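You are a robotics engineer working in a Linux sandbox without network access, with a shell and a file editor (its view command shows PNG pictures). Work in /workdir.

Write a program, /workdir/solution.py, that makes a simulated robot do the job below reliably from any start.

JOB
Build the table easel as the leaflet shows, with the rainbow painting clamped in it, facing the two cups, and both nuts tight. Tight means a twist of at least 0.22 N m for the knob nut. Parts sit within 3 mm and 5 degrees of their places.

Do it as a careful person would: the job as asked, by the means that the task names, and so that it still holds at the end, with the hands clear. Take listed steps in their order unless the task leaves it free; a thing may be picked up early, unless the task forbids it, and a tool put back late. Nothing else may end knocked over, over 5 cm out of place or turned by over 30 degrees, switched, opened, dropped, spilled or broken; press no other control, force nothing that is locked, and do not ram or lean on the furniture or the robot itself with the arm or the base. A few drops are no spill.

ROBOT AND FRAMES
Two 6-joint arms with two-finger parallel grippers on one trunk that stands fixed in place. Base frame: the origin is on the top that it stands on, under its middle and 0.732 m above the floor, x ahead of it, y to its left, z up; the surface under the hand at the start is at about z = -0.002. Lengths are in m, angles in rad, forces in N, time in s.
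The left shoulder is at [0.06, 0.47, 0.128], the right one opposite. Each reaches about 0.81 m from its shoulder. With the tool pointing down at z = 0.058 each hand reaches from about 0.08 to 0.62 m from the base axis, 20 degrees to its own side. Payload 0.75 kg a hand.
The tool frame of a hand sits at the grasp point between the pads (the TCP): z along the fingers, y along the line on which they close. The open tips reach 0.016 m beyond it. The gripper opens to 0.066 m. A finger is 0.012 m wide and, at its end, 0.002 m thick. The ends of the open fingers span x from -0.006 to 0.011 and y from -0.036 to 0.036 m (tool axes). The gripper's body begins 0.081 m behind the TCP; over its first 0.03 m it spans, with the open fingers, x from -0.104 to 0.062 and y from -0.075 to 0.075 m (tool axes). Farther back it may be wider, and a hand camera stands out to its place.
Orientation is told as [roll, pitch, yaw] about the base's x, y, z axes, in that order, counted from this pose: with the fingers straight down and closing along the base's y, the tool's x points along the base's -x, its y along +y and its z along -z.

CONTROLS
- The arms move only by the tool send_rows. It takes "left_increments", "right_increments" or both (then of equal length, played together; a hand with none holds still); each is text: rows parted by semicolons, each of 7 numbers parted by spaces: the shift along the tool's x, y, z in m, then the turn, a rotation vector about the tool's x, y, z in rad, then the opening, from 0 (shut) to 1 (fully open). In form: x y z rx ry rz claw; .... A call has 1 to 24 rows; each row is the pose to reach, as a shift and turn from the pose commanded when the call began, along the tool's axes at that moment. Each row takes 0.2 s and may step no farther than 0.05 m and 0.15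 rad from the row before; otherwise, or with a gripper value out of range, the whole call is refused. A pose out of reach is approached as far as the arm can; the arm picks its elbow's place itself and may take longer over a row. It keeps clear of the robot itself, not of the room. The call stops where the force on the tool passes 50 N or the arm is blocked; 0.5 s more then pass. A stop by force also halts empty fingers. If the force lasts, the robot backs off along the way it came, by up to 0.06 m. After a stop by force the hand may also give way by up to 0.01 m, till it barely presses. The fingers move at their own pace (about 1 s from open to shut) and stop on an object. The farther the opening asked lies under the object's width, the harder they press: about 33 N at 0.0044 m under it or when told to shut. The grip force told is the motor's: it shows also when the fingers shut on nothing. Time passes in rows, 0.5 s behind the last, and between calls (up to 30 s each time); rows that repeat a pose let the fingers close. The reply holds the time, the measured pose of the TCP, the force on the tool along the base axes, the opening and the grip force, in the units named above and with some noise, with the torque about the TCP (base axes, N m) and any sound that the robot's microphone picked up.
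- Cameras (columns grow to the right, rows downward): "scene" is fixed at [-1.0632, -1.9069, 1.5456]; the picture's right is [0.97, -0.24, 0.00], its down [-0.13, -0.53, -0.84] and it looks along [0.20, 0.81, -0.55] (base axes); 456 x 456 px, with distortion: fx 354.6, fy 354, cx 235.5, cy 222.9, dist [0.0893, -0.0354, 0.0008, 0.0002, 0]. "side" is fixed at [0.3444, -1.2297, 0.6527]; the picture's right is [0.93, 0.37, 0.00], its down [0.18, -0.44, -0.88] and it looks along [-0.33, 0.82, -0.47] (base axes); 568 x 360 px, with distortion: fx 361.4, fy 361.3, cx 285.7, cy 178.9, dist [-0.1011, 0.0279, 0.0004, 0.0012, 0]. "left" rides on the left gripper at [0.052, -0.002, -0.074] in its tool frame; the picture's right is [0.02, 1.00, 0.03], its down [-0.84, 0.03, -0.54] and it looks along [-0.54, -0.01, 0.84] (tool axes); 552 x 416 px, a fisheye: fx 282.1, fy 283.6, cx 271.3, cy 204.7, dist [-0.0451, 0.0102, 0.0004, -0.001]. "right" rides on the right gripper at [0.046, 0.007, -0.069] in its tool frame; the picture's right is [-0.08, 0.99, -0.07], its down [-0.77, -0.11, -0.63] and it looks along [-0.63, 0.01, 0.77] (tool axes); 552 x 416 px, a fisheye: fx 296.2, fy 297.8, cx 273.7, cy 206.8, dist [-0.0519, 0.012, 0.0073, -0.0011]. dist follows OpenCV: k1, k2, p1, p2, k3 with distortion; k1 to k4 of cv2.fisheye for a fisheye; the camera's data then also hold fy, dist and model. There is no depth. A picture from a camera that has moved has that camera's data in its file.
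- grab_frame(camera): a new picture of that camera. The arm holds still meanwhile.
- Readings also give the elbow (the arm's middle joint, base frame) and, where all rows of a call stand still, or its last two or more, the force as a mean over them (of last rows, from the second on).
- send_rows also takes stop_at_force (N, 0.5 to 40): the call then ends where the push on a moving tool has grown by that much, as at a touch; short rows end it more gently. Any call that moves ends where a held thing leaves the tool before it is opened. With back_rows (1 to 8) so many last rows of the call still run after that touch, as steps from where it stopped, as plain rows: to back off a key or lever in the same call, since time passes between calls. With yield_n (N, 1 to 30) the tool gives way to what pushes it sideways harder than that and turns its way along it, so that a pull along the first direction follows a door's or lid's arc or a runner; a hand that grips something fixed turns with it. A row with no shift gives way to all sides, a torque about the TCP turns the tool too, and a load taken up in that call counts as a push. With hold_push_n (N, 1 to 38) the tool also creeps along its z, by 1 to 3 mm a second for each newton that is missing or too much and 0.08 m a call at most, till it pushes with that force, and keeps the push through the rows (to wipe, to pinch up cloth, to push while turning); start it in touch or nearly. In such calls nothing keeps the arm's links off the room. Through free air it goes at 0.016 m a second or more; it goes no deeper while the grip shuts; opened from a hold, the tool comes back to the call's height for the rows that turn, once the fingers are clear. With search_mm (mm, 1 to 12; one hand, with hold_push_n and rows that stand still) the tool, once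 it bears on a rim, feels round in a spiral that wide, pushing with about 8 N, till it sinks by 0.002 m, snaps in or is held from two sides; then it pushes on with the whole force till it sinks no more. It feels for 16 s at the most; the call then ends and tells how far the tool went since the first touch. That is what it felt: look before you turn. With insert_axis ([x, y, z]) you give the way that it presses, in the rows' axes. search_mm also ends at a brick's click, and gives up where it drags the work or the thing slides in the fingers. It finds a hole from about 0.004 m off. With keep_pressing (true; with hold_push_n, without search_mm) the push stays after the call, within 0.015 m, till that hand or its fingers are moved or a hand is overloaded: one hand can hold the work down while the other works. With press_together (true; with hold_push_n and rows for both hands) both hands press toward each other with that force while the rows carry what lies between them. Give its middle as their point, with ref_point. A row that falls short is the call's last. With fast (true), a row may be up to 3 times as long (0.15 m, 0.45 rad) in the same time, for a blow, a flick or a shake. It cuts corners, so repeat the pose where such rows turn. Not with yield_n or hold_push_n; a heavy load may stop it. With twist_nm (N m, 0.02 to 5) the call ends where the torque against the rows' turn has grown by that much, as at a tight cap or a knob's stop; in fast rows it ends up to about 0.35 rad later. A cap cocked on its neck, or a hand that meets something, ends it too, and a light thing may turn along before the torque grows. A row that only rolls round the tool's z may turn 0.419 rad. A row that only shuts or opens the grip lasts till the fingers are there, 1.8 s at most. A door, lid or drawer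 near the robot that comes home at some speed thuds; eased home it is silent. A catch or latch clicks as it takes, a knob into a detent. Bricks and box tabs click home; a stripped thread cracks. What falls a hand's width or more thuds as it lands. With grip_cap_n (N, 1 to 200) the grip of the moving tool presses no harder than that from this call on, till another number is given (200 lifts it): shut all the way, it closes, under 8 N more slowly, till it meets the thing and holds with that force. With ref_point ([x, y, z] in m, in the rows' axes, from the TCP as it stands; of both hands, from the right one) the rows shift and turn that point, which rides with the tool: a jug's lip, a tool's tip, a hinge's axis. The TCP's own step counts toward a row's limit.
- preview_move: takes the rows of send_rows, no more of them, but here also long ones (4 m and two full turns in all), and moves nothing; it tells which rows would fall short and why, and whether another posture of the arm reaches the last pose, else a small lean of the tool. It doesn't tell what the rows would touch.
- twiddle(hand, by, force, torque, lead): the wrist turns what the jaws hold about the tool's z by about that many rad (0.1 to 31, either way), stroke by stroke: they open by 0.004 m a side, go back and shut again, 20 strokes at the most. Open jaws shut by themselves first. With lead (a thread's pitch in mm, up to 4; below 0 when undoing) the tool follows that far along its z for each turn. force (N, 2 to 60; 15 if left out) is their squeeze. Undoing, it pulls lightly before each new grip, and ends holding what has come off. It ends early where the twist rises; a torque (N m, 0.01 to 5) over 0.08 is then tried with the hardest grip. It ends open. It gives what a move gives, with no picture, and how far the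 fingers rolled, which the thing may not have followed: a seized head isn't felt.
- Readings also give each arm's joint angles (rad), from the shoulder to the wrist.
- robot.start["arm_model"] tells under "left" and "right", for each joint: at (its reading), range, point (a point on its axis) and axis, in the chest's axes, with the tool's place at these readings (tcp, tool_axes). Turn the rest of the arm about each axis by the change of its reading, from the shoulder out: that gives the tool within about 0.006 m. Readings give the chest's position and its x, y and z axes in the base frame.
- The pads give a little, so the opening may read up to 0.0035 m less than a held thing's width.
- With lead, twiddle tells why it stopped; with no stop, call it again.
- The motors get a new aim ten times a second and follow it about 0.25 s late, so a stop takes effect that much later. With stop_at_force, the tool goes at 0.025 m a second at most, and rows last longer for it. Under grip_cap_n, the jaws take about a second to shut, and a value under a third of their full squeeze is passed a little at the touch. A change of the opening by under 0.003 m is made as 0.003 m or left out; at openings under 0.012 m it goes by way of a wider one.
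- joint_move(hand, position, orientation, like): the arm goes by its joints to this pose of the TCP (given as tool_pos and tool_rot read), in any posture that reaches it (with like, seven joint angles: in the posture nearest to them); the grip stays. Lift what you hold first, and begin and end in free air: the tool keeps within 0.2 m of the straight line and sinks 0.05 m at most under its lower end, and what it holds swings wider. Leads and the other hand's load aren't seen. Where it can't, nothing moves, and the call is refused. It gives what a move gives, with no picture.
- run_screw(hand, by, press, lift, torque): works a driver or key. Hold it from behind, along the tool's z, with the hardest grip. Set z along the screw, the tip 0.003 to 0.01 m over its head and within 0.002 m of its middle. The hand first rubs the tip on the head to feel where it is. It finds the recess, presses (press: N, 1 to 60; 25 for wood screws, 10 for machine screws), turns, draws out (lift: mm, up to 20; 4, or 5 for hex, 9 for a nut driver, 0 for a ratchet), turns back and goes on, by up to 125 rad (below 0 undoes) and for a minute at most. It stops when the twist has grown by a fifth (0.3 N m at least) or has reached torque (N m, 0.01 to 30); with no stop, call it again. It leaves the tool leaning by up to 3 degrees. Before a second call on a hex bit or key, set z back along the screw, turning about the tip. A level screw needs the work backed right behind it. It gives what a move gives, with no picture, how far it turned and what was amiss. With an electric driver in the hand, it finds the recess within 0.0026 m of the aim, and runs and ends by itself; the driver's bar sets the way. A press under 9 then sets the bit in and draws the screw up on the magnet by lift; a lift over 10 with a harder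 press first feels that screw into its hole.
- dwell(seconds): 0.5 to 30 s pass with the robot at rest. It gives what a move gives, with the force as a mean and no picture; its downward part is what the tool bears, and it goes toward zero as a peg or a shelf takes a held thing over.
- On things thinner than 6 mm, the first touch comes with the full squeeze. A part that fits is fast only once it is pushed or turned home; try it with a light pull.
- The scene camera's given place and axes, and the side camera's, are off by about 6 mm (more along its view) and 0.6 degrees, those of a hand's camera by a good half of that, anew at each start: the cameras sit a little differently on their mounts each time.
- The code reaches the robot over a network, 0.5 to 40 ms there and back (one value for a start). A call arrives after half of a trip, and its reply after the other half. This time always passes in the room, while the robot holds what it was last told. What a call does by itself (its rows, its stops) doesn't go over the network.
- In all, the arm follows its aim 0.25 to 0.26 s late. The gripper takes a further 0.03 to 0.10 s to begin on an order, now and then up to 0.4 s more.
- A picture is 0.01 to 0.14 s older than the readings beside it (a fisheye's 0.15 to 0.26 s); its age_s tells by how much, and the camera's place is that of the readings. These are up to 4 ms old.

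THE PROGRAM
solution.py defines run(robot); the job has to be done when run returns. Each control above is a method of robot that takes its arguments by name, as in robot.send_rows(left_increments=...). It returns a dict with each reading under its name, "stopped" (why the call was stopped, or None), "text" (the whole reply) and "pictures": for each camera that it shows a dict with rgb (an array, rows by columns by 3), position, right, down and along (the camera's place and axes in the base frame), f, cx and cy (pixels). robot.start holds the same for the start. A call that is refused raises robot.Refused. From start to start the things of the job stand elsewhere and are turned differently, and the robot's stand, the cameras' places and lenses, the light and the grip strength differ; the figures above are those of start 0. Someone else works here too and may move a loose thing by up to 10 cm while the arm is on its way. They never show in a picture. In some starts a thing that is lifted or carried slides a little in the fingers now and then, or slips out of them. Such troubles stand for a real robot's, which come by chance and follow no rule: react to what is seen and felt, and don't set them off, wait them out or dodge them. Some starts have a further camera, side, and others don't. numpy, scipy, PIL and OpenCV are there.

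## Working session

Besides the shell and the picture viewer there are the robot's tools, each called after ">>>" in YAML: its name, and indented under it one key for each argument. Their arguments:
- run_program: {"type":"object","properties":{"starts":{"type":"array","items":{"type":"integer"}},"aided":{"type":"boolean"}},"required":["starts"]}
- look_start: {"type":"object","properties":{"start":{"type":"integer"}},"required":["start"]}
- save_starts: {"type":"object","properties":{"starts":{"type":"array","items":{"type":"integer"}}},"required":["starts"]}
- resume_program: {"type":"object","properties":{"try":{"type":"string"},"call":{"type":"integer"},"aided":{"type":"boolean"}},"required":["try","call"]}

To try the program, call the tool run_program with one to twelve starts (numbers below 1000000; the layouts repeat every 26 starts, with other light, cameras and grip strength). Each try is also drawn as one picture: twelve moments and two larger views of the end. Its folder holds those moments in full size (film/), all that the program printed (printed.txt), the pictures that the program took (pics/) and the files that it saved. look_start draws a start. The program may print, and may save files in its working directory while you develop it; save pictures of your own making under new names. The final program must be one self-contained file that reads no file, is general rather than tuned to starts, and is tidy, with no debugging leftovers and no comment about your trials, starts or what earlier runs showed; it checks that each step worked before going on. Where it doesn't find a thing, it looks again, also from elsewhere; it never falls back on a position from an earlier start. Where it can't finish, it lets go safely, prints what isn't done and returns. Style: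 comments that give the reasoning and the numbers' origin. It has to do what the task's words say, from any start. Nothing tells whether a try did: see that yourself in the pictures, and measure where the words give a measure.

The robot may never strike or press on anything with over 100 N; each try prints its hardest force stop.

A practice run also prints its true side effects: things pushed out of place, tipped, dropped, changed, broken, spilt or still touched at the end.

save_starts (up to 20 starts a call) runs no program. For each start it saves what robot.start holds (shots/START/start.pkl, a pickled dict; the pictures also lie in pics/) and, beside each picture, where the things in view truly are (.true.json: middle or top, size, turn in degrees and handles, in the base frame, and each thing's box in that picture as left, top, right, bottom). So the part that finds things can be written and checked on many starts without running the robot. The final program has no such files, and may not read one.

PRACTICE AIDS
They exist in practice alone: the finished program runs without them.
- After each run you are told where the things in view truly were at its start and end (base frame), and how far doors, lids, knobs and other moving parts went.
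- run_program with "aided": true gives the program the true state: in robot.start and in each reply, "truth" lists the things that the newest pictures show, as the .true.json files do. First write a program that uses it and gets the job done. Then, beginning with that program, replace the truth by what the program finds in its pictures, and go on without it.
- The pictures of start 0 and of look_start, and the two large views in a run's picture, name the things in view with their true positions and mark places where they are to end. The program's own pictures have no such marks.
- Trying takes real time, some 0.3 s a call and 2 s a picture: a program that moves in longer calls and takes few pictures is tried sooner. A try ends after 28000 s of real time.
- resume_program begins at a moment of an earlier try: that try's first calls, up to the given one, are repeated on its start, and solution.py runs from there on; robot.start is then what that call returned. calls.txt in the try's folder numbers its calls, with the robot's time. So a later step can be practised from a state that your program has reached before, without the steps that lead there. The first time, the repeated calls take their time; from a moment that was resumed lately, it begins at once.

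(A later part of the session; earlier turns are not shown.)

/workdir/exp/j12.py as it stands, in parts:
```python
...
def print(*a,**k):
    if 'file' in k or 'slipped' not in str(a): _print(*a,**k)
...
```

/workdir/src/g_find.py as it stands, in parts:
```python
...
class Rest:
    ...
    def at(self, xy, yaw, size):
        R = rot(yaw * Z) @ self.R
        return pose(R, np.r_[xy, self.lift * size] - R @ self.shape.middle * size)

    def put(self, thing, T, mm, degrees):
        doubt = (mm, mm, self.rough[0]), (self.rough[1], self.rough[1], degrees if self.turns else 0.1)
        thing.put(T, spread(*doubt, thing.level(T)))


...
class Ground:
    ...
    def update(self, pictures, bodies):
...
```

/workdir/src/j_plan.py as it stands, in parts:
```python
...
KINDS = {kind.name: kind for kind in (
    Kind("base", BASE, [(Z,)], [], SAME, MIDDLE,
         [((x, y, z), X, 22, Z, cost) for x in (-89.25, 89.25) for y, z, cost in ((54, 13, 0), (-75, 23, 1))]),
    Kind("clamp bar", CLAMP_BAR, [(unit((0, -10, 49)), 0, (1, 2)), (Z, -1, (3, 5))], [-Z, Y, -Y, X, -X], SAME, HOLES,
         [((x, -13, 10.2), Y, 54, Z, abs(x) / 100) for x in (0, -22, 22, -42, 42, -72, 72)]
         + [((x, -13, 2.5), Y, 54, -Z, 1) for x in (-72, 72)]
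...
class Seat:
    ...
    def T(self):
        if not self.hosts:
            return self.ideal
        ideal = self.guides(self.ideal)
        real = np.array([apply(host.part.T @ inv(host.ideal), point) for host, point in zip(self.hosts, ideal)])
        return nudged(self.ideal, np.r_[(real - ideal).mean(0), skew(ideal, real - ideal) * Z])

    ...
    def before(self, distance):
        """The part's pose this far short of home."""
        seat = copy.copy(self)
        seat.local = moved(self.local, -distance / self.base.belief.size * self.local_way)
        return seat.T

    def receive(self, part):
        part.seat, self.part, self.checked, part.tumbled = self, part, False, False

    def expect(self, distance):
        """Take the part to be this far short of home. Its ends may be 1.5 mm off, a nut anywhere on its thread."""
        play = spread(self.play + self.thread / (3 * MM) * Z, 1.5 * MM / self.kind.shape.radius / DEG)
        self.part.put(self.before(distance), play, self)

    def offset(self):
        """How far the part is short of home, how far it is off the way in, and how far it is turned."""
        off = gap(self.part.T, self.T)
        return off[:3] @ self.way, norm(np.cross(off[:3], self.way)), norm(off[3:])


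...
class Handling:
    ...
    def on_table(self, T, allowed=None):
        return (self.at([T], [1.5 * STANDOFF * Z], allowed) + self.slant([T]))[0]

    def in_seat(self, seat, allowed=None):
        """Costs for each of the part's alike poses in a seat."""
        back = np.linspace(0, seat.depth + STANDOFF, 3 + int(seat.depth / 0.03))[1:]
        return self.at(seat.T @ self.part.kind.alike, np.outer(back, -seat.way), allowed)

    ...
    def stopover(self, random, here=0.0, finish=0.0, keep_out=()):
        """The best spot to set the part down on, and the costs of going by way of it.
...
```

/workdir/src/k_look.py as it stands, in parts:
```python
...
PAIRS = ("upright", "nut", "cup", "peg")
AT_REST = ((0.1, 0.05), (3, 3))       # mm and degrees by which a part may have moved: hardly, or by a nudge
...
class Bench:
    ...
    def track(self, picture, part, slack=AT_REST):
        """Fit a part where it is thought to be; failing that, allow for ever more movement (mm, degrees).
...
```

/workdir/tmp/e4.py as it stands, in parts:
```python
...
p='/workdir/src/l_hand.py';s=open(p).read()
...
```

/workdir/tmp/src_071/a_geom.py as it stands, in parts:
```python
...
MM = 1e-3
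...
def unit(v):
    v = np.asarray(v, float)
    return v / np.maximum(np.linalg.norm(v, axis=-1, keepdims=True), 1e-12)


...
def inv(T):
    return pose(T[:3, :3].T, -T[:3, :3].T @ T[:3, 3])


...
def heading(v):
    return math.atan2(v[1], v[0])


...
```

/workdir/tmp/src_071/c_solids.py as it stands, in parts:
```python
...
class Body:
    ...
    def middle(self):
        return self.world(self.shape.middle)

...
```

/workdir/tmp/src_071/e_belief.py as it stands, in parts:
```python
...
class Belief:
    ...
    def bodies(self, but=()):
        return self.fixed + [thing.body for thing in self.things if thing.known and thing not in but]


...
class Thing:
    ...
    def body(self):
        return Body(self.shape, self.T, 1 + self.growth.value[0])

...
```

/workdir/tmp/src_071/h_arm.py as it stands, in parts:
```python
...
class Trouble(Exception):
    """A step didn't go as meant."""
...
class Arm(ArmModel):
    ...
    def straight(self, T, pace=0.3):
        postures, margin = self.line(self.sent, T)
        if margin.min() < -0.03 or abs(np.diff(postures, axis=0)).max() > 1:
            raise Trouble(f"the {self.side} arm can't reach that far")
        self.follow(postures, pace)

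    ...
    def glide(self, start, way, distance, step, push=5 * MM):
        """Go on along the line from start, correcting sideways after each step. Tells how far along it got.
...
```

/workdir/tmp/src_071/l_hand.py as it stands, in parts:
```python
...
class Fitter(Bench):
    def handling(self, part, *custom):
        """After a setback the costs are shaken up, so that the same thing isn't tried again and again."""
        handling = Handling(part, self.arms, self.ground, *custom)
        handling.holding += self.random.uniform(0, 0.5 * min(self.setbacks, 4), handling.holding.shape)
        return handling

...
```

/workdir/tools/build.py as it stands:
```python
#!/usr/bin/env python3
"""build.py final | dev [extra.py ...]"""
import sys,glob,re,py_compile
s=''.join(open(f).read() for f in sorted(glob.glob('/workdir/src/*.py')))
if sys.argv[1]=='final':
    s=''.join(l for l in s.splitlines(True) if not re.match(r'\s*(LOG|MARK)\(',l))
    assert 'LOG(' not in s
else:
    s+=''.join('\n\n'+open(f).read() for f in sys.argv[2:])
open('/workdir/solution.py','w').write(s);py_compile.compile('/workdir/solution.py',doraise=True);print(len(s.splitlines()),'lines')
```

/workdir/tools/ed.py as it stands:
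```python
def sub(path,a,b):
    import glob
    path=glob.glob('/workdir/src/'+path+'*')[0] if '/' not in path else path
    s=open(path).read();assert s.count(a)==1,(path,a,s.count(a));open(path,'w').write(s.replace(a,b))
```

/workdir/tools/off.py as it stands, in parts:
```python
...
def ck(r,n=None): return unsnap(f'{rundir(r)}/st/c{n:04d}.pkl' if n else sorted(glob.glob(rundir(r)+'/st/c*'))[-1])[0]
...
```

```bash
cd /workdir; sed -n 175,225p src/j_plan.py; cat src/d_parts.py; sed -n 1,50p src/g_find.py; cat tmp/w1.py; cat tools/res; cat exp/one.py
```

```text
        return seat.T

    def receive(self, part):
        part.seat, self.part, self.checked, part.tumbled = self, part, False, False

    def expect(self, distance):
        """Take the part to be this far short of home. Its ends may be 1.5 mm off, a nut anywhere on its thread."""
        play = spread(self.play + self.thread / (3 * MM) * Z, 1.5 * MM / self.kind.shape.radius / DEG)
        self.part.put(self.before(distance), play, self)

    def offset(self):
        """How far the part is short of home, how far it is off the way in, and how far it is turned."""
        off = gap(self.part.T, self.T)
        return off[:3] @ self.way, norm(np.cross(off[:3], self.way)), norm(off[3:])


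def skew(points, moves):
    """How far the line from the first point to the last turns about z when they move a little."""
    span = points[-1] - points[0]
    return np.cross(Z, span) @ (moves[-1] - moves[0]) / max(span @ span, 1e-9)


def leaflet_steps(base):
    """The seats, step by step. Each height follows from the parts below it."""
    tip, peg, shoulder = SOCKET_FLOOR + np.array([STUD_TIP, PEG_HOLE, SHOULDER])
    ledge = peg + 8
    groove, clamp = ledge + 14, ledge + 14 + 102
    past_shoulders = [(tip - shoulder + 10, 0)]
    past_wall_then_lip = [(5, -2), (14, 2)]       # the groove is only 2 mm wider than the painting is thick
    uprights = [Seat(base, "upright", (x, 0, SOCKET_FLOOR), BEAM_TOP - SOCKET_FLOOR, [(10, 0)], play=0.3)
                for x in POSTS]
    shelf = [Seat(base, "ledge", (0, 0, ledge), tip - ledge, past_shoulders, uprights)]
    steps = [uprights,
             [Seat(base, "foot rail", (0, 0, BEAM_TOP + 8), tip - BEAM_TOP, past_shoulders, uprights)],
             [Seat(base, "peg", (72 * side, 0, peg), 19, [(12, 0)], [upright], -side * X,
                   frame(-side * X, Z), (0.5, 0.5, 1.5))
              for side, upright in zip((-1, 1), uprights)],
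             shelf,
             [Seat(base, "painting", (0, -20, groove + 51), 18, past_wall_then_lip, shelf * 2,
                   play=(1.5, 1, 0.5), aft=1)],
             # Loaded, the frame leans forward, 2 mm at the top. These two make up for that with their play.
             [Seat(base, "clamp bar", (0, 0, clamp), tip - clamp, past_shoulders, uprights, aft=2)],
             [Seat(base, "head rail", (0, 0, shoulder + 6), tip - shoulder, [(10, 0)], uprights, aft=2.5)],
             [Seat(base, "nut", (x, 0, shoulder + 19), tip - shoulder - 12, [(5, 0)], [upright], thread=THREAD)
              for x, upright in zip(POSTS, uprights)],
             [Seat(base, "cup", (x, y, RECESS_FLOOR), TRAY_TOP - RECESS_FLOOR, [(5, 0)]) for x, y in RECESSES]]
    return {seats[0].kind.name: seats for seats in steps}


STANDOFF = 30 * MM      # free moves begin and end this far from a grasp or a seat
REGRASP = 3             # setting a part down to take it anew costs as much as a very poor grasp


# ----------------------------------------------------------------------------
# The kit and the gripper. Sizes in mm, measured in close-up pictures; the whole
# kit is scaled by one factor that is estimated along with everything else.
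# Easel axes: x along the rails, the cups toward -y, z up.
# ----------------------------------------------------------------------------

POSTS = (-62, 62)          # the uprights' places along every rail
BEAM_TOP, SOCKET_FLOOR = 36, 6
SHOULDER, STUD_TIP, PEG_HOLE = 225, 254, 69      # along an upright, from its foot
THREAD, PITCH = 7, 1       # a nut slips on till it is this far from home, and is turned the rest of the way
RECESSES, RECESS_FLOOR, TRAY_TOP = ((-40, -78), (40, -78)), 6, 14


def slots(half_x, half_y, z):
    return [box((x - half_x, x + half_x), half_y, z) for x in POSTS]


def tapered(rings, stuff):
    """A bar along z through rings of (z, half width in x, half width in y)."""
    return Solid([(a * x, b * y, z) for z, x, y in rings for a in (-1, 1) for b in (-1, 1)], stuff)


BASE = Shape([box(100, 30, (0, BEAM_TOP), WOOD), box(78.5, (-108, -30), (0, TRAY_TOP), WOOD),
              box((-100, -78.5), (-112, 70), (0, 20), WOOD), box((78.5, 100), (-112, 70), (0, 20), WOOD)],
             slots(10.4, 7.4, (SOCKET_FLOOR, BEAM_TOP))
             + [rod((x, y, 0), [(RECESS_FLOOR, 19), (TRAY_TOP, 19)], sides=32) for x, y in RECESSES])
UPRIGHT = Shape([tapered([(0, 8, 5), (2, 10, 7), (SHOULDER - 5, 10, 7), (SHOULDER, 7, 4.5)], WOOD),
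                 rod(0, [(SHOULDER, 2.9), (STUD_TIP - 3, 2.9), (STUD_TIP, 0.8)], STEEL)],
                [rod((0, 0, PEG_HOLE), [(-10, 3), (10, 3)], axis=0)])
FOOT_RAIL = Shape([box(84, 16, 8, BROWN)], slots(10.9, 7.9, 8))
PEG = Shape([rod(0, [(-24, 7.4), (-23.5, 7.9), (0, 7.9)], BROWN), rod(0, [(0, 2.5), (17, 2.5), (19, 1.7)], YELLOW)])
LEDGE = Shape([box(84, (-11, 14), (0, 32), WOOD), box(84, (-40, -11), (0, 14), WOOD),
               box(84, (-40, -29), (14, 21), WOOD)], slots(10.5, 7.5, (0, 32)))
PAINTING = Shape([box(63.5, 7.8, 51, BLACK), box(63.5, (7.8, 8), 51, PALE), box(63.5, (-8, -7.8), (34, 51), BLACK)]
                 + [box(x, (-8, -7.8), (-51, 34), hue)
                    for x, hue in (((-63.5, -21), YELLOW), ((-21, 25), RED), ((25, 63.5), BLUE))])
CLAMP_BAR = Shape([box(84, (-40, 14), (0, 12), RED), box(30, (-40, -35), (-10, 0), RED)], slots(11, 8, (0, 12)))
HEAD_RAIL = Shape([box(80, 13, 6, WOOD)], [rod((x, 0, 0), [(-6, 4.3), (6, 4.3)]) for x in POSTS])
NUT = Shape([rod(0, [(-3, 15.2), (7, 15.2)], BLACK, sides=36), rod(0, [(-7, 6.5), (-3, 6.5)], BLACK)],
            [rod(0, [(-7, 3.2), (7, 3.2)])])
CUP = Shape([rod(0, [(0, 18), (30, 18)], MIRROR, sides=36)], [rod(0, [(2, 17.2), (30, 17.2)], sides=36)])

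# The leaflet leans back by 30 degrees from its front edge and shows drawings in four columns and three rows.
LEAFLET = Shape([Solid([(x, y, z) for x in (-212, 212) for y, z in ((0, 0), (152, 268), (162, 268), (196, 0))], PALE)])
WALL = Shape([box(1200, (215, 400), (0, 900))], step=1)      # in the axes of a leaflet, which stands along it
DRAWING_COLUMNS, DRAWING_HEIGHTS = np.array([-150, -50, 50, 150]) * MM, np.array([42, 116, 181]) * MM

# A finger as rings of (z, x from, x to, y from, y to) in tool axes, y counted from its pad.
FINGER = np.array([(16, -1, 10.5, -0.5, 2), (-20, -14.5, 17, 3, 18), (-45, -24, 28, 5, 28),
                   (-73, -30, 24, 7, 31)]) * MM
FINGER_EDGES = np.array([[(10, 0, 15.3), (-0.5, 0, 15.3)], [(-0.5, 0, 15.3), (-26.2, 7.1, -55)],
                         [(19.6, 21.5, -34), (10, -0.3, 15.3)]]) * MM    # its outline as its camera sees it
PAD = np.array([4, 0, 9]) * MM       # the fingers toe in, so they touch near their tips
TIP = np.array([4.5, 0, 16]) * MM

# The same and the rest of the hand as balls (x, y, z, radius), for keeping clear of things.
FINGER_BALLS = np.array([(0.5, 1.3, 14.5, 1.5), (8.5, 1.3, 14.5, 1.5), (-1, 3, 9, 2.6), (8.5, 3, 9, 2.6),
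                         (-3, 5, 2, 4), (8, 5, 2, 4), (-6, 8, -8, 6), (8.5, 8, -8, 6), (-9, 11, -20, 8.5),
                         (9, 11, -20, 8.5), (-13, 15, -36, 11.5), (12, 15, -36, 11.5),
                         (-13, 19, -56, 14), (13, 19, -56, 14)]) * MM
HAND_BALLS = np.array([(x, y, -86, 16) for x in (-9, 9) for y in np.linspace(-64, 64, 8)]
                      + [(0, 0, -116, 26), (0, 0, -150, 32), (0, 0, -188, 37), (-34, 0, -100, 16),
                         (-42, 0, -124, 18), (-68, 0, -122, 20), (32, 0, -85, 7)]
                      + [(x, y, z, 15) for x, z in ((-76, -116), (-98, -109), (-102, -127)) for y in (-11, 11)]) * MM


# ----------------------------------------------------------------------------
# Finding things on the table
# ----------------------------------------------------------------------------

class Rest:
    """A way for a shape to lie: which of its axes is up, and the mm between it and the table.

    rough says how unsure that is (mm of height, degrees of tilt); turns is how often its outline
    repeats in a full turn (0: it is round).
    """

    def __init__(self, shape, up=Z, lift=0, rough=(0.3, 0.3), turns=1):
        self.shape, self.rough, self.turns = shape, rough, turns
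        self.R = frame(up, X if abs(up[0]) < 0.9 else Z).T
        self.lift = lift * MM - ((shape.corners - shape.middle) @ self.R[2]).min()
        # Its edges as seen from straight above: place, inward direction and material.
        tops = shape.faces @ self.R[2] > 0.05
        k = np.flatnonzero(tops.sum(1) == 1)
        inward = -unit(shape.faces[k, tops[k].argmin(1)] @ self.R.T * [1, 1, 0])
        to = shape.points[k] + 0.6 * MM * inward @ self.R - 99 * self.R[2]
        depth, stuff, _, _ = shape.cast(99 * self.R[2], unit(to))
        shown = abs(depth - np.linalg.norm(to, axis=1)) < 4 * MM
        points, inward = (shape.points[k][shown] - shape.middle) @ self.R.T, inward[shown]
        J = np.c_[inward[:, :2], np.cross(points, inward)[:, 2] / shape.radius]
        share = np.sqrt(np.einsum("ni,ij,nj->n", J, np.linalg.inv(J.T @ J + np.eye(3)), J))
        k = np.searchsorted(np.cumsum(share) / share.sum(), (np.arange(48) + 0.5) / 48)
        self.points, self.stuff, self.ways = points[k], stuff[shown][k], np.arctan2(inward[k, 1], inward[k, 0])

    def at(self, xy, yaw, size):
        R = rot(yaw * Z) @ self.R
        return pose(R, np.r_[xy, self.lift * size] - R @ self.shape.middle * size)

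    def put(self, thing, T, mm, degrees):
        doubt = (mm, mm, self.rough[0]), (self.rough[1], self.rough[1], degrees if self.turns else 0.1)
        thing.put(T, spread(*doubt, thing.level(T)))


def far_aside(y):
    """0 to 1: far to the side lie the things of other benches, so there a find has to be more convincing."""
    return ramp(abs(y), 0.56, 0.68)


class Chart:
    """Pictures laid over a grid on the table. What lies at the chosen height adds up; the rest smears out."""

    def __init__(self, pictures, low, high, cell=2.5 * MM):
        self.pictures, self.cell, self.layers = pictures, cell, {}
        self.grid = np.moveaxis(np.mgrid[low[0]:high[0]:cell, low[1]:high[1]:cell], 0, -1).astype(np.float32)
from off import *
import time
for run in ('070_start305','070_start309'):
  for name in ('foot rail','head rail'):
    job=ck(run,186) if run.endswith('305') else ck(run)
    for a in job.arms: a.load=None; a.release=None
    part=[p for p in job.parts if p.name==name][0]
    if part.seat: continue
    seat=job.steps[name][0]
    R=part.kind.odd[0]
    R.put(part,R.at(part.body.middle[:2],heading(part.T[:3,0]),job.belief.size),1,1)
    t=time.time()
    h=job.handling(part)
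    here=h.on_table(part.T)+h.holding
    fin=h.in_seat(seat).min(0)
    spot,bt=h.stopover(job.random,here,fin)
    print(run,name,part.T[:3,3].round(3),'direct',(here+fin).min(),'table',bt.min(),'here',here.min(),'fin',fin.min(),part.rests!=part.kind.rests,time.time()-t)
    arm,g=h.best(here)
    hold=part.kind.grasps(job.belief.size)[g]
    T=moved(part.T@hold,0.045*Z)
    q=arm.postures(T)[0]
    arm.q=q-arm.error(q); arm.lose_aim()
    part.put(moved(part.T,0.045*Z),spread(1,1),arm); arm.load=part; arm.release=part.kind.openings(job.belief.size)[g]
    job.park=lambda a:None
    def sd(arm,T,give):
        lowest = apply(T @ inv(part.value) @ give @ part.value, part.shape.corners * job.belief.size)[:, 2].min()
        P=T @ inv(part.value) @ give @ part.value
        print('  set_down',T[:3,3].round(3),'up',T[2,:3].round(2),'held up',P[2,:3].round(2),'lowest',round(lowest*1e3,1),'tool z',(T@inv(part.value)@give)[:3,2].round(2))
    job.set_down=sd
    try: job.tip_over(arm)
    except Trouble as e: print('  trouble',e)
#!/bin/bash
# res "RUN:CALL RUN:CALL ..." [exp] : build a dev program that resumes from whichever of these checkpoints matches the joints
echo -n "RESUME=[" > /workdir/tmp/resume.py
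for x in $1; do d=$(ls -d /workdir/runs/${x%:*}* | head -1); f=$(printf "%s/st/c%04d.pkl" $d ${x#*:}); ls $f >/dev/null; echo -n "'$f'," >> /workdir/tmp/resume.py; done
echo "]" >> /workdir/tmp/resume.py
python3 /workdir/tools/build.py dev /workdir/tools/hooks.py /workdir/tmp/resume.py ${2:-/workdir/exp/j1.py}
def run(robot):
    job=begin(robot)
    try:
        rest=job.plan[1:];job.plan=job.plan[:1];job.setbacks=0
        job.work();job.plan+=rest;mark('end');print([n for n,_ in job.plan][:1],DEV['calls'])
    except Exception: LOG(traceback.format_exc()[-700:],level=0)
    flush_pic()
```

```bash
cd /workdir; cp -r src tmp/src_074; cat > tmp/fx.py <<'EOF'
from ed import sub
sub('j_','unit((0, -11, -29))','unit((0, 11, -29))')
sub('j_','''    tries = 0      # attempts to take it, or to get rid of it, since it was last lifted
''','''    tries = 0      # attempts to take it, or to get rid of it, since it was last lifted
    lost_over = None      # the seat over which it slipped from the fingers, till it is found again
''')
sub('j_','''        self.aft, self.part, self.checked = aft * MM, None, False
''','''        self.aft, self.part, self.checked, self.askew = aft * MM, None, False, False
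''')
sub('j_','''    def receive(self, part):
        part.seat, self.part, self.checked, part.tumbled = self, part, False, False
''','''    def receive(self, part, askew=False):
        part.seat, self.part, self.checked, self.askew, part.tumbled = self, part, False, askew, False
''')
sub('k_','''PARKED = -20 ''','''ASKEW = ((14, 24),)      # the same for a long part that has caught on one end
PARKED = -20 ''')
sub('k_','''        part.tumbled, pictures = True, []
''','''        part.tumbled, pictures, seat = True, [], part.lost_over
''')
sub('k_','''                    return self.ground.update(pictures, self.belief.bodies())
        raise Trouble(f"a {part.name} is nowhere to be seen")
''','''                    part.lost_over = None
                    return self.ground.update(pictures, self.belief.bodies())
        if seat and not seat.part:      # then it may be in its seat after all, or hang askew on the way there
            part.lost_over = None
            seat.receive(part, askew=part.name not in PAIRS)
            seat.expect(seat.depth * seat.askew)
        raise Trouble(f"a {part.name} is nowhere to be seen")
''')
sub('l_','''lost there, it may have fallen in
                seat.receive(part)
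''','''lost there, it may have fallen in
                part.lost_over = seat
                seat.receive(part)
''')
sub('m_','''            quality = self.track(picture, part) or 0
''','''            quality = self.track(picture, part, AT_REST + ASKEW * seat.askew) or 0
''')
sub('m_','''                    seat.checked = True
''','''                    seat.checked, seat.askew = True, False
''')
sub('m_','''        arm.glide(seat.before(0) @ inv(part.value), -seat.way''','''        if seat.askew:
            arm.straight(seat.before(seat.offset()[0] + 2 * MM) @ inv(part.value), 0.1)
        arm.glide(seat.before(0) @ inv(part.value), -seat.way''')
sub('m_','''and everything else goes by it
''','''and everything else goes by it
                for seat in self.steps["peg"] + self.steps["painting"]:      # a falling part knocks these out first
                    seat.checked = False
''')
EOF
tools/py tmp/fx.py; python3 tools/build.py dev tools/hooks.py exp/j1.py; cat tools/off.py | head -30
cat > tmp/w2.py <<'EOF'
from off import *
import time,sys
run=sys.argv[1]
job=ck(run)
for a in job.arms: a.load=None; a.release=None
part=[p for p in job.parts if p.name=='ledge'][0]
seat=job.steps['ledge'][0]
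part.kind=seat.kind=KINDS['ledge']; part.seat=seat.part=None
print(run,part.body.middle.round(3),part.T[2,:3].round(2),job.base.T[:2,3].round(3))
R=part.kind.odd[1]
for yaw in (heading(part.T[:3,0]),heading(part.T[:3,0])+1.5):
    R.put(part,R.at(part.body.middle[:2],yaw,job.belief.size),1,1)
    t=time.time()
    h=job.handling(part)
    here=h.on_table(part.T)+h.holding
    fin=h.in_seat(seat).min(0)
    spot,bt=h.stopover(job.random,here,fin)
    print('direct',(here+fin).min(),'table',bt.min(),'here',here.min(),'fin',fin.min(),part.rests!=part.kind.rests,spot[2,:3].round(2),time.time()-t,flush=True)
EOF
timeout 60 tools/py tmp/w2.py 074_start310
cat tmp/mem.txt | tail -3
for r in runs/069* runs/071*; do echo $r $(ls -ltr --time-style=+%T $r/pics | sed -n '2p;$p' | awk '{print $6}') $(ls $r/pics | wc -l) $(tail -1 $r/calls.txt | cut -c1-50); done; grep -n "def straight" -A12 src/h_arm.py;  grep -n "def glide" -A24 src/h_arm.py
```

```text
3011 lines
"""Offline access to dev runs: from off import *; job=ck('016_start9',151); show('016_start9',[43,44])"""
import sys,glob,os;sys.path.insert(0,'/workdir/tools')
exec(open('/workdir/tools/dev.py').read())
Job.only=lambda *a:0
class Fake:
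    Refused=Exception
    def preview_move(s,**k): return {'text':''}
DEV={'robot':Fake()}
def rundir(r): return sorted(glob.glob(f'/workdir/runs/{r}*'))[-1]
def unsnap(path):
    class U(pickle.Unpickler):
        def persistent_load(s,k): return eval(k)
    return U(open(path,'rb')).load()
def ck(r,n=None): return unsnap(f'{rundir(r)}/st/c{n:04d}.pkl' if n else sorted(glob.glob(rundir(r)+'/st/c*'))[-1])[0]
def pic(r,n):
    p,job,tr=unsnap(f'{rundir(r)}/st/p{n:03d}.pkl');p.rgb=p.rgb.astype(np.float32)
    if glob.glob(rundir(r)+'/st/c*'): job.ground=ck(r).ground
    return p,job,tr
def show(r,ns,cols=2,f=1.5,raw=False,crop=None):
    ims=[]
    for n in ns:
        p,job,tr=pic(r,n)
        im=cv2.resize(p.rgb.astype(np.uint8),None,fx=f,fy=f,interpolation=cv2.INTER_CUBIC) if raw else overlay(p,job.belief,f,mask=False)
        if crop: im=im[::-1,::-1][int(crop[1]*f):int(crop[3]*f),int(crop[0]*f):int(crop[2]*f)][::-1,::-1]
        ims.append(im)
    sheet(ims,min(cols,len(ims)),labels=list(ns))
if __name__=='__main__':
    a=sys.argv;show(a[1],eval('list(%s)'%a[2]) if 'range' in a[2] else [int(x) for x in a[2].split(',')],**eval('dict(%s)'%(a[3] if len(a)>3 else '')))
074_start310 [ 0.34 -0.15  0.02] [-0.   -0.06 -1.  ] [ 0.27 -0.03]
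direct inf table 11.845580384257358 here 2.757858955776076 fin 0.22123655703343617 True [-1.  0.  0.] 0.856203556060791
direct inf table 11.735152891657965 here 2.5275120836566174 fin 0.22123655703343617 True [1. 0. 0.] 0.8032057285308838
Mem:            3984         449        3413          13         417        3535
Mem:            3984         447        3423          13         409        3537
Mem:            3984         447        3434          13         398        3537
runs/069_start301 0 1995 3204.7 s send_rows
runs/069_start302 0 2220 3730.3 s send_rows
runs/069_start303 0 1850 2749.1 s send_rows
runs/069_start304 0 2713 3165.9 s send_rows
runs/069_start305 0 1317 2220.7 s send_rows
runs/071_start401 0 2579 2994.5 s send_rows
runs/071_start402 0 4031 3314.2 s send_rows
runs/071_start403 00:00:00 00:00:00 660 4498 2999.4 s send_rows
runs/071_start404 0 2012 2709.5 s send_rows
runs/071_start405 00:00:00 00:00:00 624 759 2274.0 s send_rows
128:    def straight(self, T, pace=0.3):
129-        postures, margin = self.line(self.sent, T)
130-        if margin.min() < -0.03 or abs(np.diff(postures, axis=0)).max() > 1:
131-            raise Trouble(f"the {self.side} arm can't reach that far")
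132-        self.follow(postures, pace)
133-
134-    def grip(self, opening, **options):
135-        self.opening = min(opening, OPEN)
136-        self.play([self.wish] * 2, **options)
137-
138-    def shut(self, force=200):
139-        self.grip(0, grip_cap_n=force)
140-
195:    def glide(self, start, way, distance, step, push=5 * MM):
196-        """Go on along the line from start, correcting sideways after each step. Tells how far along it got.
197-
198-        The arm is a spring of about 1.5 N a mm. It is blocked where its command leads by push and the last
199-        5 mm of that have hardly moved it: friction alone makes it trail, but not stand.
200-        """
201-        sent, trace = gap(start, self.sent)[:3] @ way, []
202-        while True:
203-            gone = gap(start, self.T)[:3] @ way
204-            trace.append((sent, gone))
205-            stands = sent - trace[0][0] > 3.5 * MM and gone - np.interp(sent - 5 * MM, *zip(*trace)) < 1.5 * MM
206-            if gone > distance - 0.6 * MM or sent - gone > (push if stands else push + 5 * MM):
207-                return gone
208-            self.trim = self.trim + 0.5 * (self.postures(moved(start, way * gone))[0] - self.posture)
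209-            more = np.clip(distance - gone, 1.5 * MM, step if sent - gone < 3 * MM else 2 * MM)
210-            rows = sent + more * np.linspace(0, 1, 2 + int(more / (3 * MM)))[1:]
211-            self.play(self.postures(np.array([moved(start, way * row) for row in rows]))[0])
212-            sent += more
213-            LOG("  glide", round(sent * 1e3, 1), (gap(start, self.T) * 1e3).round(1), DEV['reply'][self.side + '_contact_force'], level=2)
214-
215-    def picture(self):
216-        data = self.robot.grab_frame(camera=self.side)["pictures"][self.side]
217-        centres, radii = self.other.balls(self.other.posture, self.other.width)
218-        return Picture(data, self, (centres[0], radii)).locate()
219-ls: cannot access 'runs/069_start301/pics': No such file or directory
ls: cannot access 'runs/069_start301/pics': No such file or directory
ls: cannot access 'runs/069_start302/pics': No such file or directory
ls: cannot access 'runs/069_start302/pics': No such file or directory
ls: cannot access 'runs/069_start303/pics': No such file or directory
ls: cannot access 'runs/069_start303/pics': No such file or directory
ls: cannot access 'runs/069_start304/pics': No such file or directory
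ls: cannot access 'runs/069_start304/pics': No such file or directory
ls: cannot access 'runs/069_start305/pics': No such file or directory
ls: cannot access 'runs/069_start305/pics': No such file or directory
ls: cannot access 'runs/071_start401/pics': No such file or directory
ls: cannot access 'runs/071_start401/pics': No such file or directory
ls: cannot access 'runs/071_start402/pics': No such file or directory
ls: cannot access 'runs/071_start402/pics': No such file or directory
ls: cannot access 'runs/071_start404/pics': No such file or directory
ls: cannot access 'runs/071_start404/pics': No such file or directory
```

```bash
cd /workdir; python3 tools/build.py final; cp solution.py tmp/final_075.py; awk 'length>120' solution.py | wc -l; grep -nE "LOG|MARK|truth|open\(|DEV" solution.py | head; df -h . | tail -1
```

```text
2891 lines
0
/dev/vda        252G   15G   67G  18% /
```

>>> run_program:
  starts: [406,407,408]

```text
start 406: the program ran to its end; ended at 3413 s after 2126 calls; force stops 0; side effects: none; picture: runs/075_start406/film.png
truly, at the start (base frame, m): easel base middle [0.388, 0.031, 0.018], turned -84.0 degrees; upright middle [0.305, 0.35, 0.026], turned -178.0 degrees; upright middle [0.37, 0.324, 0.024], turned -77.0 degrees; ledge peg middle [0.147, 0.282, 0.016], turned -176.0 degrees; ledge peg middle [0.153, 0.195, 0.016], turned 4.0 degrees; foot rail middle [0.301, -0.196, 0.008], turned 61.0 degrees; ledge middle [0.143, -0.086, 0.016], turned -95.0 degrees; rainbow painting middle [0.475, 0.331, 0.059], turned -83.0 degrees; clamp bar middle [0.42, -0.172, 0.013], turned -89.0 degrees; head rail middle [0.527, -0.436, 0.006], turned 41.0 degrees; steel cup middle [0.363, -0.431, 0.015], turned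 124.0 degrees; steel cup middle [0.121, -0.279, 0.015], turned 172.0 degrees; knob nut middle [0.114, 0.044, 0.007], turned -12.0 degrees; knob nut middle [0.193, 0.039, 0.007], turned 58.0 degrees; clamp rest middle [0.449, -0.158, 0.006], turned -84.0 degrees; peg board middle [0.154, 0.194, 0.005], turned -86.0 degrees
truly, at the end (base frame, m): easel base middle [0.267, -0.018, 0.018], turned -79.0 degrees; upright middle [0.274, 0.046, 0.132], turned -79.0 degrees; upright middle [0.298, -0.076, 0.132], turned -79.0 degrees; ledge peg middle [0.272, 0.059, 0.075], turned 12.0 degrees; ledge peg middle [0.302, -0.088, 0.075], turned -169.0 degrees; foot rail middle [0.287, -0.014, 0.044], turned 101.0 degrees; ledge middle [0.274, -0.017, 0.098], turned -79.0 degrees; rainbow painting middle [0.266, -0.018, 0.147], turned -79.0 degrees; clamp bar middle [0.272, -0.017, 0.2], turned -79.0 degrees; head rail middle [0.285, -0.015, 0.237], turned -80.0 degrees; steel cup middle [0.219, -0.068, 0.021], turned -73.0 degrees; steel cup middle [0.204, 0.011, 0.021], turned -91.0 degrees; knob nut middle [0.297, -0.076, 0.25], turned -30.0 degrees; knob nut middle [0.273, 0.046, 0.25], turned -66.0 degrees; top block middle [0.288, -0.572, 0.009], turned -139.0 degrees; spacer block middle [0.272, -0.666, 0.015], turned -87.0 degrees
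Setback (bring the base within reach): the ledge slipped out of the right hand.
The easel is built and both nuts are tight.

start 407: the program ran to its end; ended at 2518 s after 1576 calls; force stops 0; side effects: none; picture: runs/075_start407/film.png
truly, at the start (base frame, m): easel base middle [0.363, 0.074, 0.014], turned -4.0 degrees; upright middle [0.336, 0.405, 0.023], turned 176.0 degrees; upright middle [0.385, 0.405, 0.023], turned 171.0 degrees; ledge peg middle [0.255, 0.436, 0.012], turned -177.0 degrees; ledge peg middle [0.26, 0.352, 0.012], turned 3.0 degrees; foot rail middle [0.519, -0.336, 0.004], turned 173.0 degrees; ledge middle [0.278, -0.195, 0.012], turned -174.0 degrees; rainbow painting middle [0.529, 0.336, 0.055], turned 87.0 degrees; clamp bar middle [0.448, -0.162, 0.009], turned -81.0 degrees; head rail middle [0.229, -0.348, 0.002], turned -83.0 degrees; steel cup middle [0.186, -0.042, 0.011], turned 80.0 degrees; steel cup middle [0.28, -0.26, 0.011], turned -107.0 degrees; knob nut middle [0.214, 0.075, 0.003], turned -118.0 degrees; clamp rest middle [0.459, -0.165, 0.002], turned -78.0 degrees; peg board middle [0.26, 0.351, 0.002], turned -87.0 degrees; upright board middle [0.361, 0.412, 0.004], turned -78.0 degrees
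truly, at the end (base frame, m): easel base middle [0.246, 0.005, 0.014], turned -86.0 degrees; upright middle [0.271, -0.056, 0.129], turned -86.0 degrees; upright middle [0.263, 0.068, 0.129], turned -86.0 degrees; ledge peg middle [0.262, 0.081, 0.072], turned 4.0 degrees; ledge peg middle [0.272, -0.069, 0.072], turned 8.0 degrees; foot rail middle [0.267, 0.006, 0.04], turned -86.0 degrees; ledge middle [0.254, 0.005, 0.095], turned -86.0 degrees; rainbow painting middle [0.247, 0.005, 0.144], turned -86.0 degrees; clamp bar middle [0.253, 0.005, 0.197], turned -86.0 degrees; head rail middle [0.267, 0.006, 0.234], turned 94.0 degrees; steel cup middle [0.186, 0.042, 0.017], turned -170.0 degrees; steel cup middle [0.193, -0.04, 0.017], turned 15.0 degrees; knob nut middle [0.27, -0.056, 0.247], turned 159.0 degrees; knob nut middle [0.262, 0.068, 0.247], turned -6.0 degrees; top block middle [0.295, -0.547, 0.006], turned -84.0 degrees; drive roller middle [0.395, -0.586, 0.018], turned 150.0 degrees
Setback (fit the clamp bar): the clamp bar slipped out of the right hand.
The easel is built and both nuts are tight.

start 408: the program ran to its end; ended at 2804 s after 2435 calls; force stops 0; side effects: none; picture: runs/075_start408/film.png
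truly, at the start (base frame, m): easel base middle [0.345, 0.114, 0.016], turned -86.0 degrees; upright middle [0.342, 0.374, 0.024], turned -104.0 degrees; upright middle [0.39, 0.362, 0.024], turned -104.0 degrees; ledge peg middle [0.249, 0.513, 0.014], turned 180.0 degrees; ledge peg middle [0.248, 0.432, 0.014], turned 0.0 degrees; foot rail middle [0.558, -0.219, 0.006], turned -32.0 degrees; ledge middle [0.189, -0.307, 0.014], turned -11.0 degrees; rainbow painting middle [0.479, 0.379, 0.055], turned -100.0 degrees; clamp bar middle [0.38, -0.137, 0.011], turned -74.0 degrees; head rail middle [0.285, -0.093, 0.004], turned -100.0 degrees; steel cup middle [0.135, -0.064, 0.013], turned -163.0 degrees; steel cup middle [0.146, -0.171, 0.013], turned -155.0 degrees; knob nut middle [0.193, 0.312, 0.005], turned -69.0 degrees; knob nut middle [0.133, 0.155, 0.005], turned 102.0 degrees; clamp rest middle [0.408, -0.165, 0.004], turned -75.0 degrees; leaflet middle [0.586, 0.061, 0.128], turned -99.0 degrees
truly, at the end (base frame, m): easel base middle [0.241, 0.01, 0.016], turned -87.0 degrees; upright middle [0.258, 0.07, 0.125], turned -87.0 degrees; upright middle [0.263, -0.048, 0.125], turned -87.0 degrees; ledge peg middle [0.258, 0.082, 0.07], turned 16.0 degrees; ledge peg middle [0.264, -0.06, 0.07], turned -177.0 degrees; foot rail middle [0.26, 0.011, 0.04], turned 93.0 degrees; ledge middle [0.248, 0.011, 0.093], turned -87.0 degrees; rainbow painting middle [0.241, 0.011, 0.139], turned -87.0 degrees; clamp bar middle [0.247, 0.011, 0.19], turned -88.0 degrees; head rail middle [0.26, 0.011, 0.225], turned 92.0 degrees; steel cup middle [0.188, -0.03, 0.018], turned 88.0 degrees; steel cup middle [0.184, 0.046, 0.018], turned -79.0 degrees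; knob nut middle [0.257, 0.07, 0.237], turned 130.0 degrees; knob nut middle [0.262, -0.048, 0.237], turned 6.0 degrees; drive roller middle [0.306, -0.54, 0.021], turned 155.0 degrees; top roller middle [0.364, -0.553, 0.02], turned 156.0 degrees
The easel is built and both nuts are tight.
```

```bash
cd /workdir; cp -r src tmp/src_075; ls runs/075_start406 runs/075_start406/film
```

```text
runs/075_start406:
calls.txt
film
film.png
pics
printed.txt
solution.py

runs/075_start406/film:
00_0s.png
01_49s.png
02_195s.png
03_330s.png
04_510s.png
05_777s.png
06_1182s.png
07_1461s.png
08_1800s.png
09_2213s.png
10_3018s.png
11_3413s.png
```

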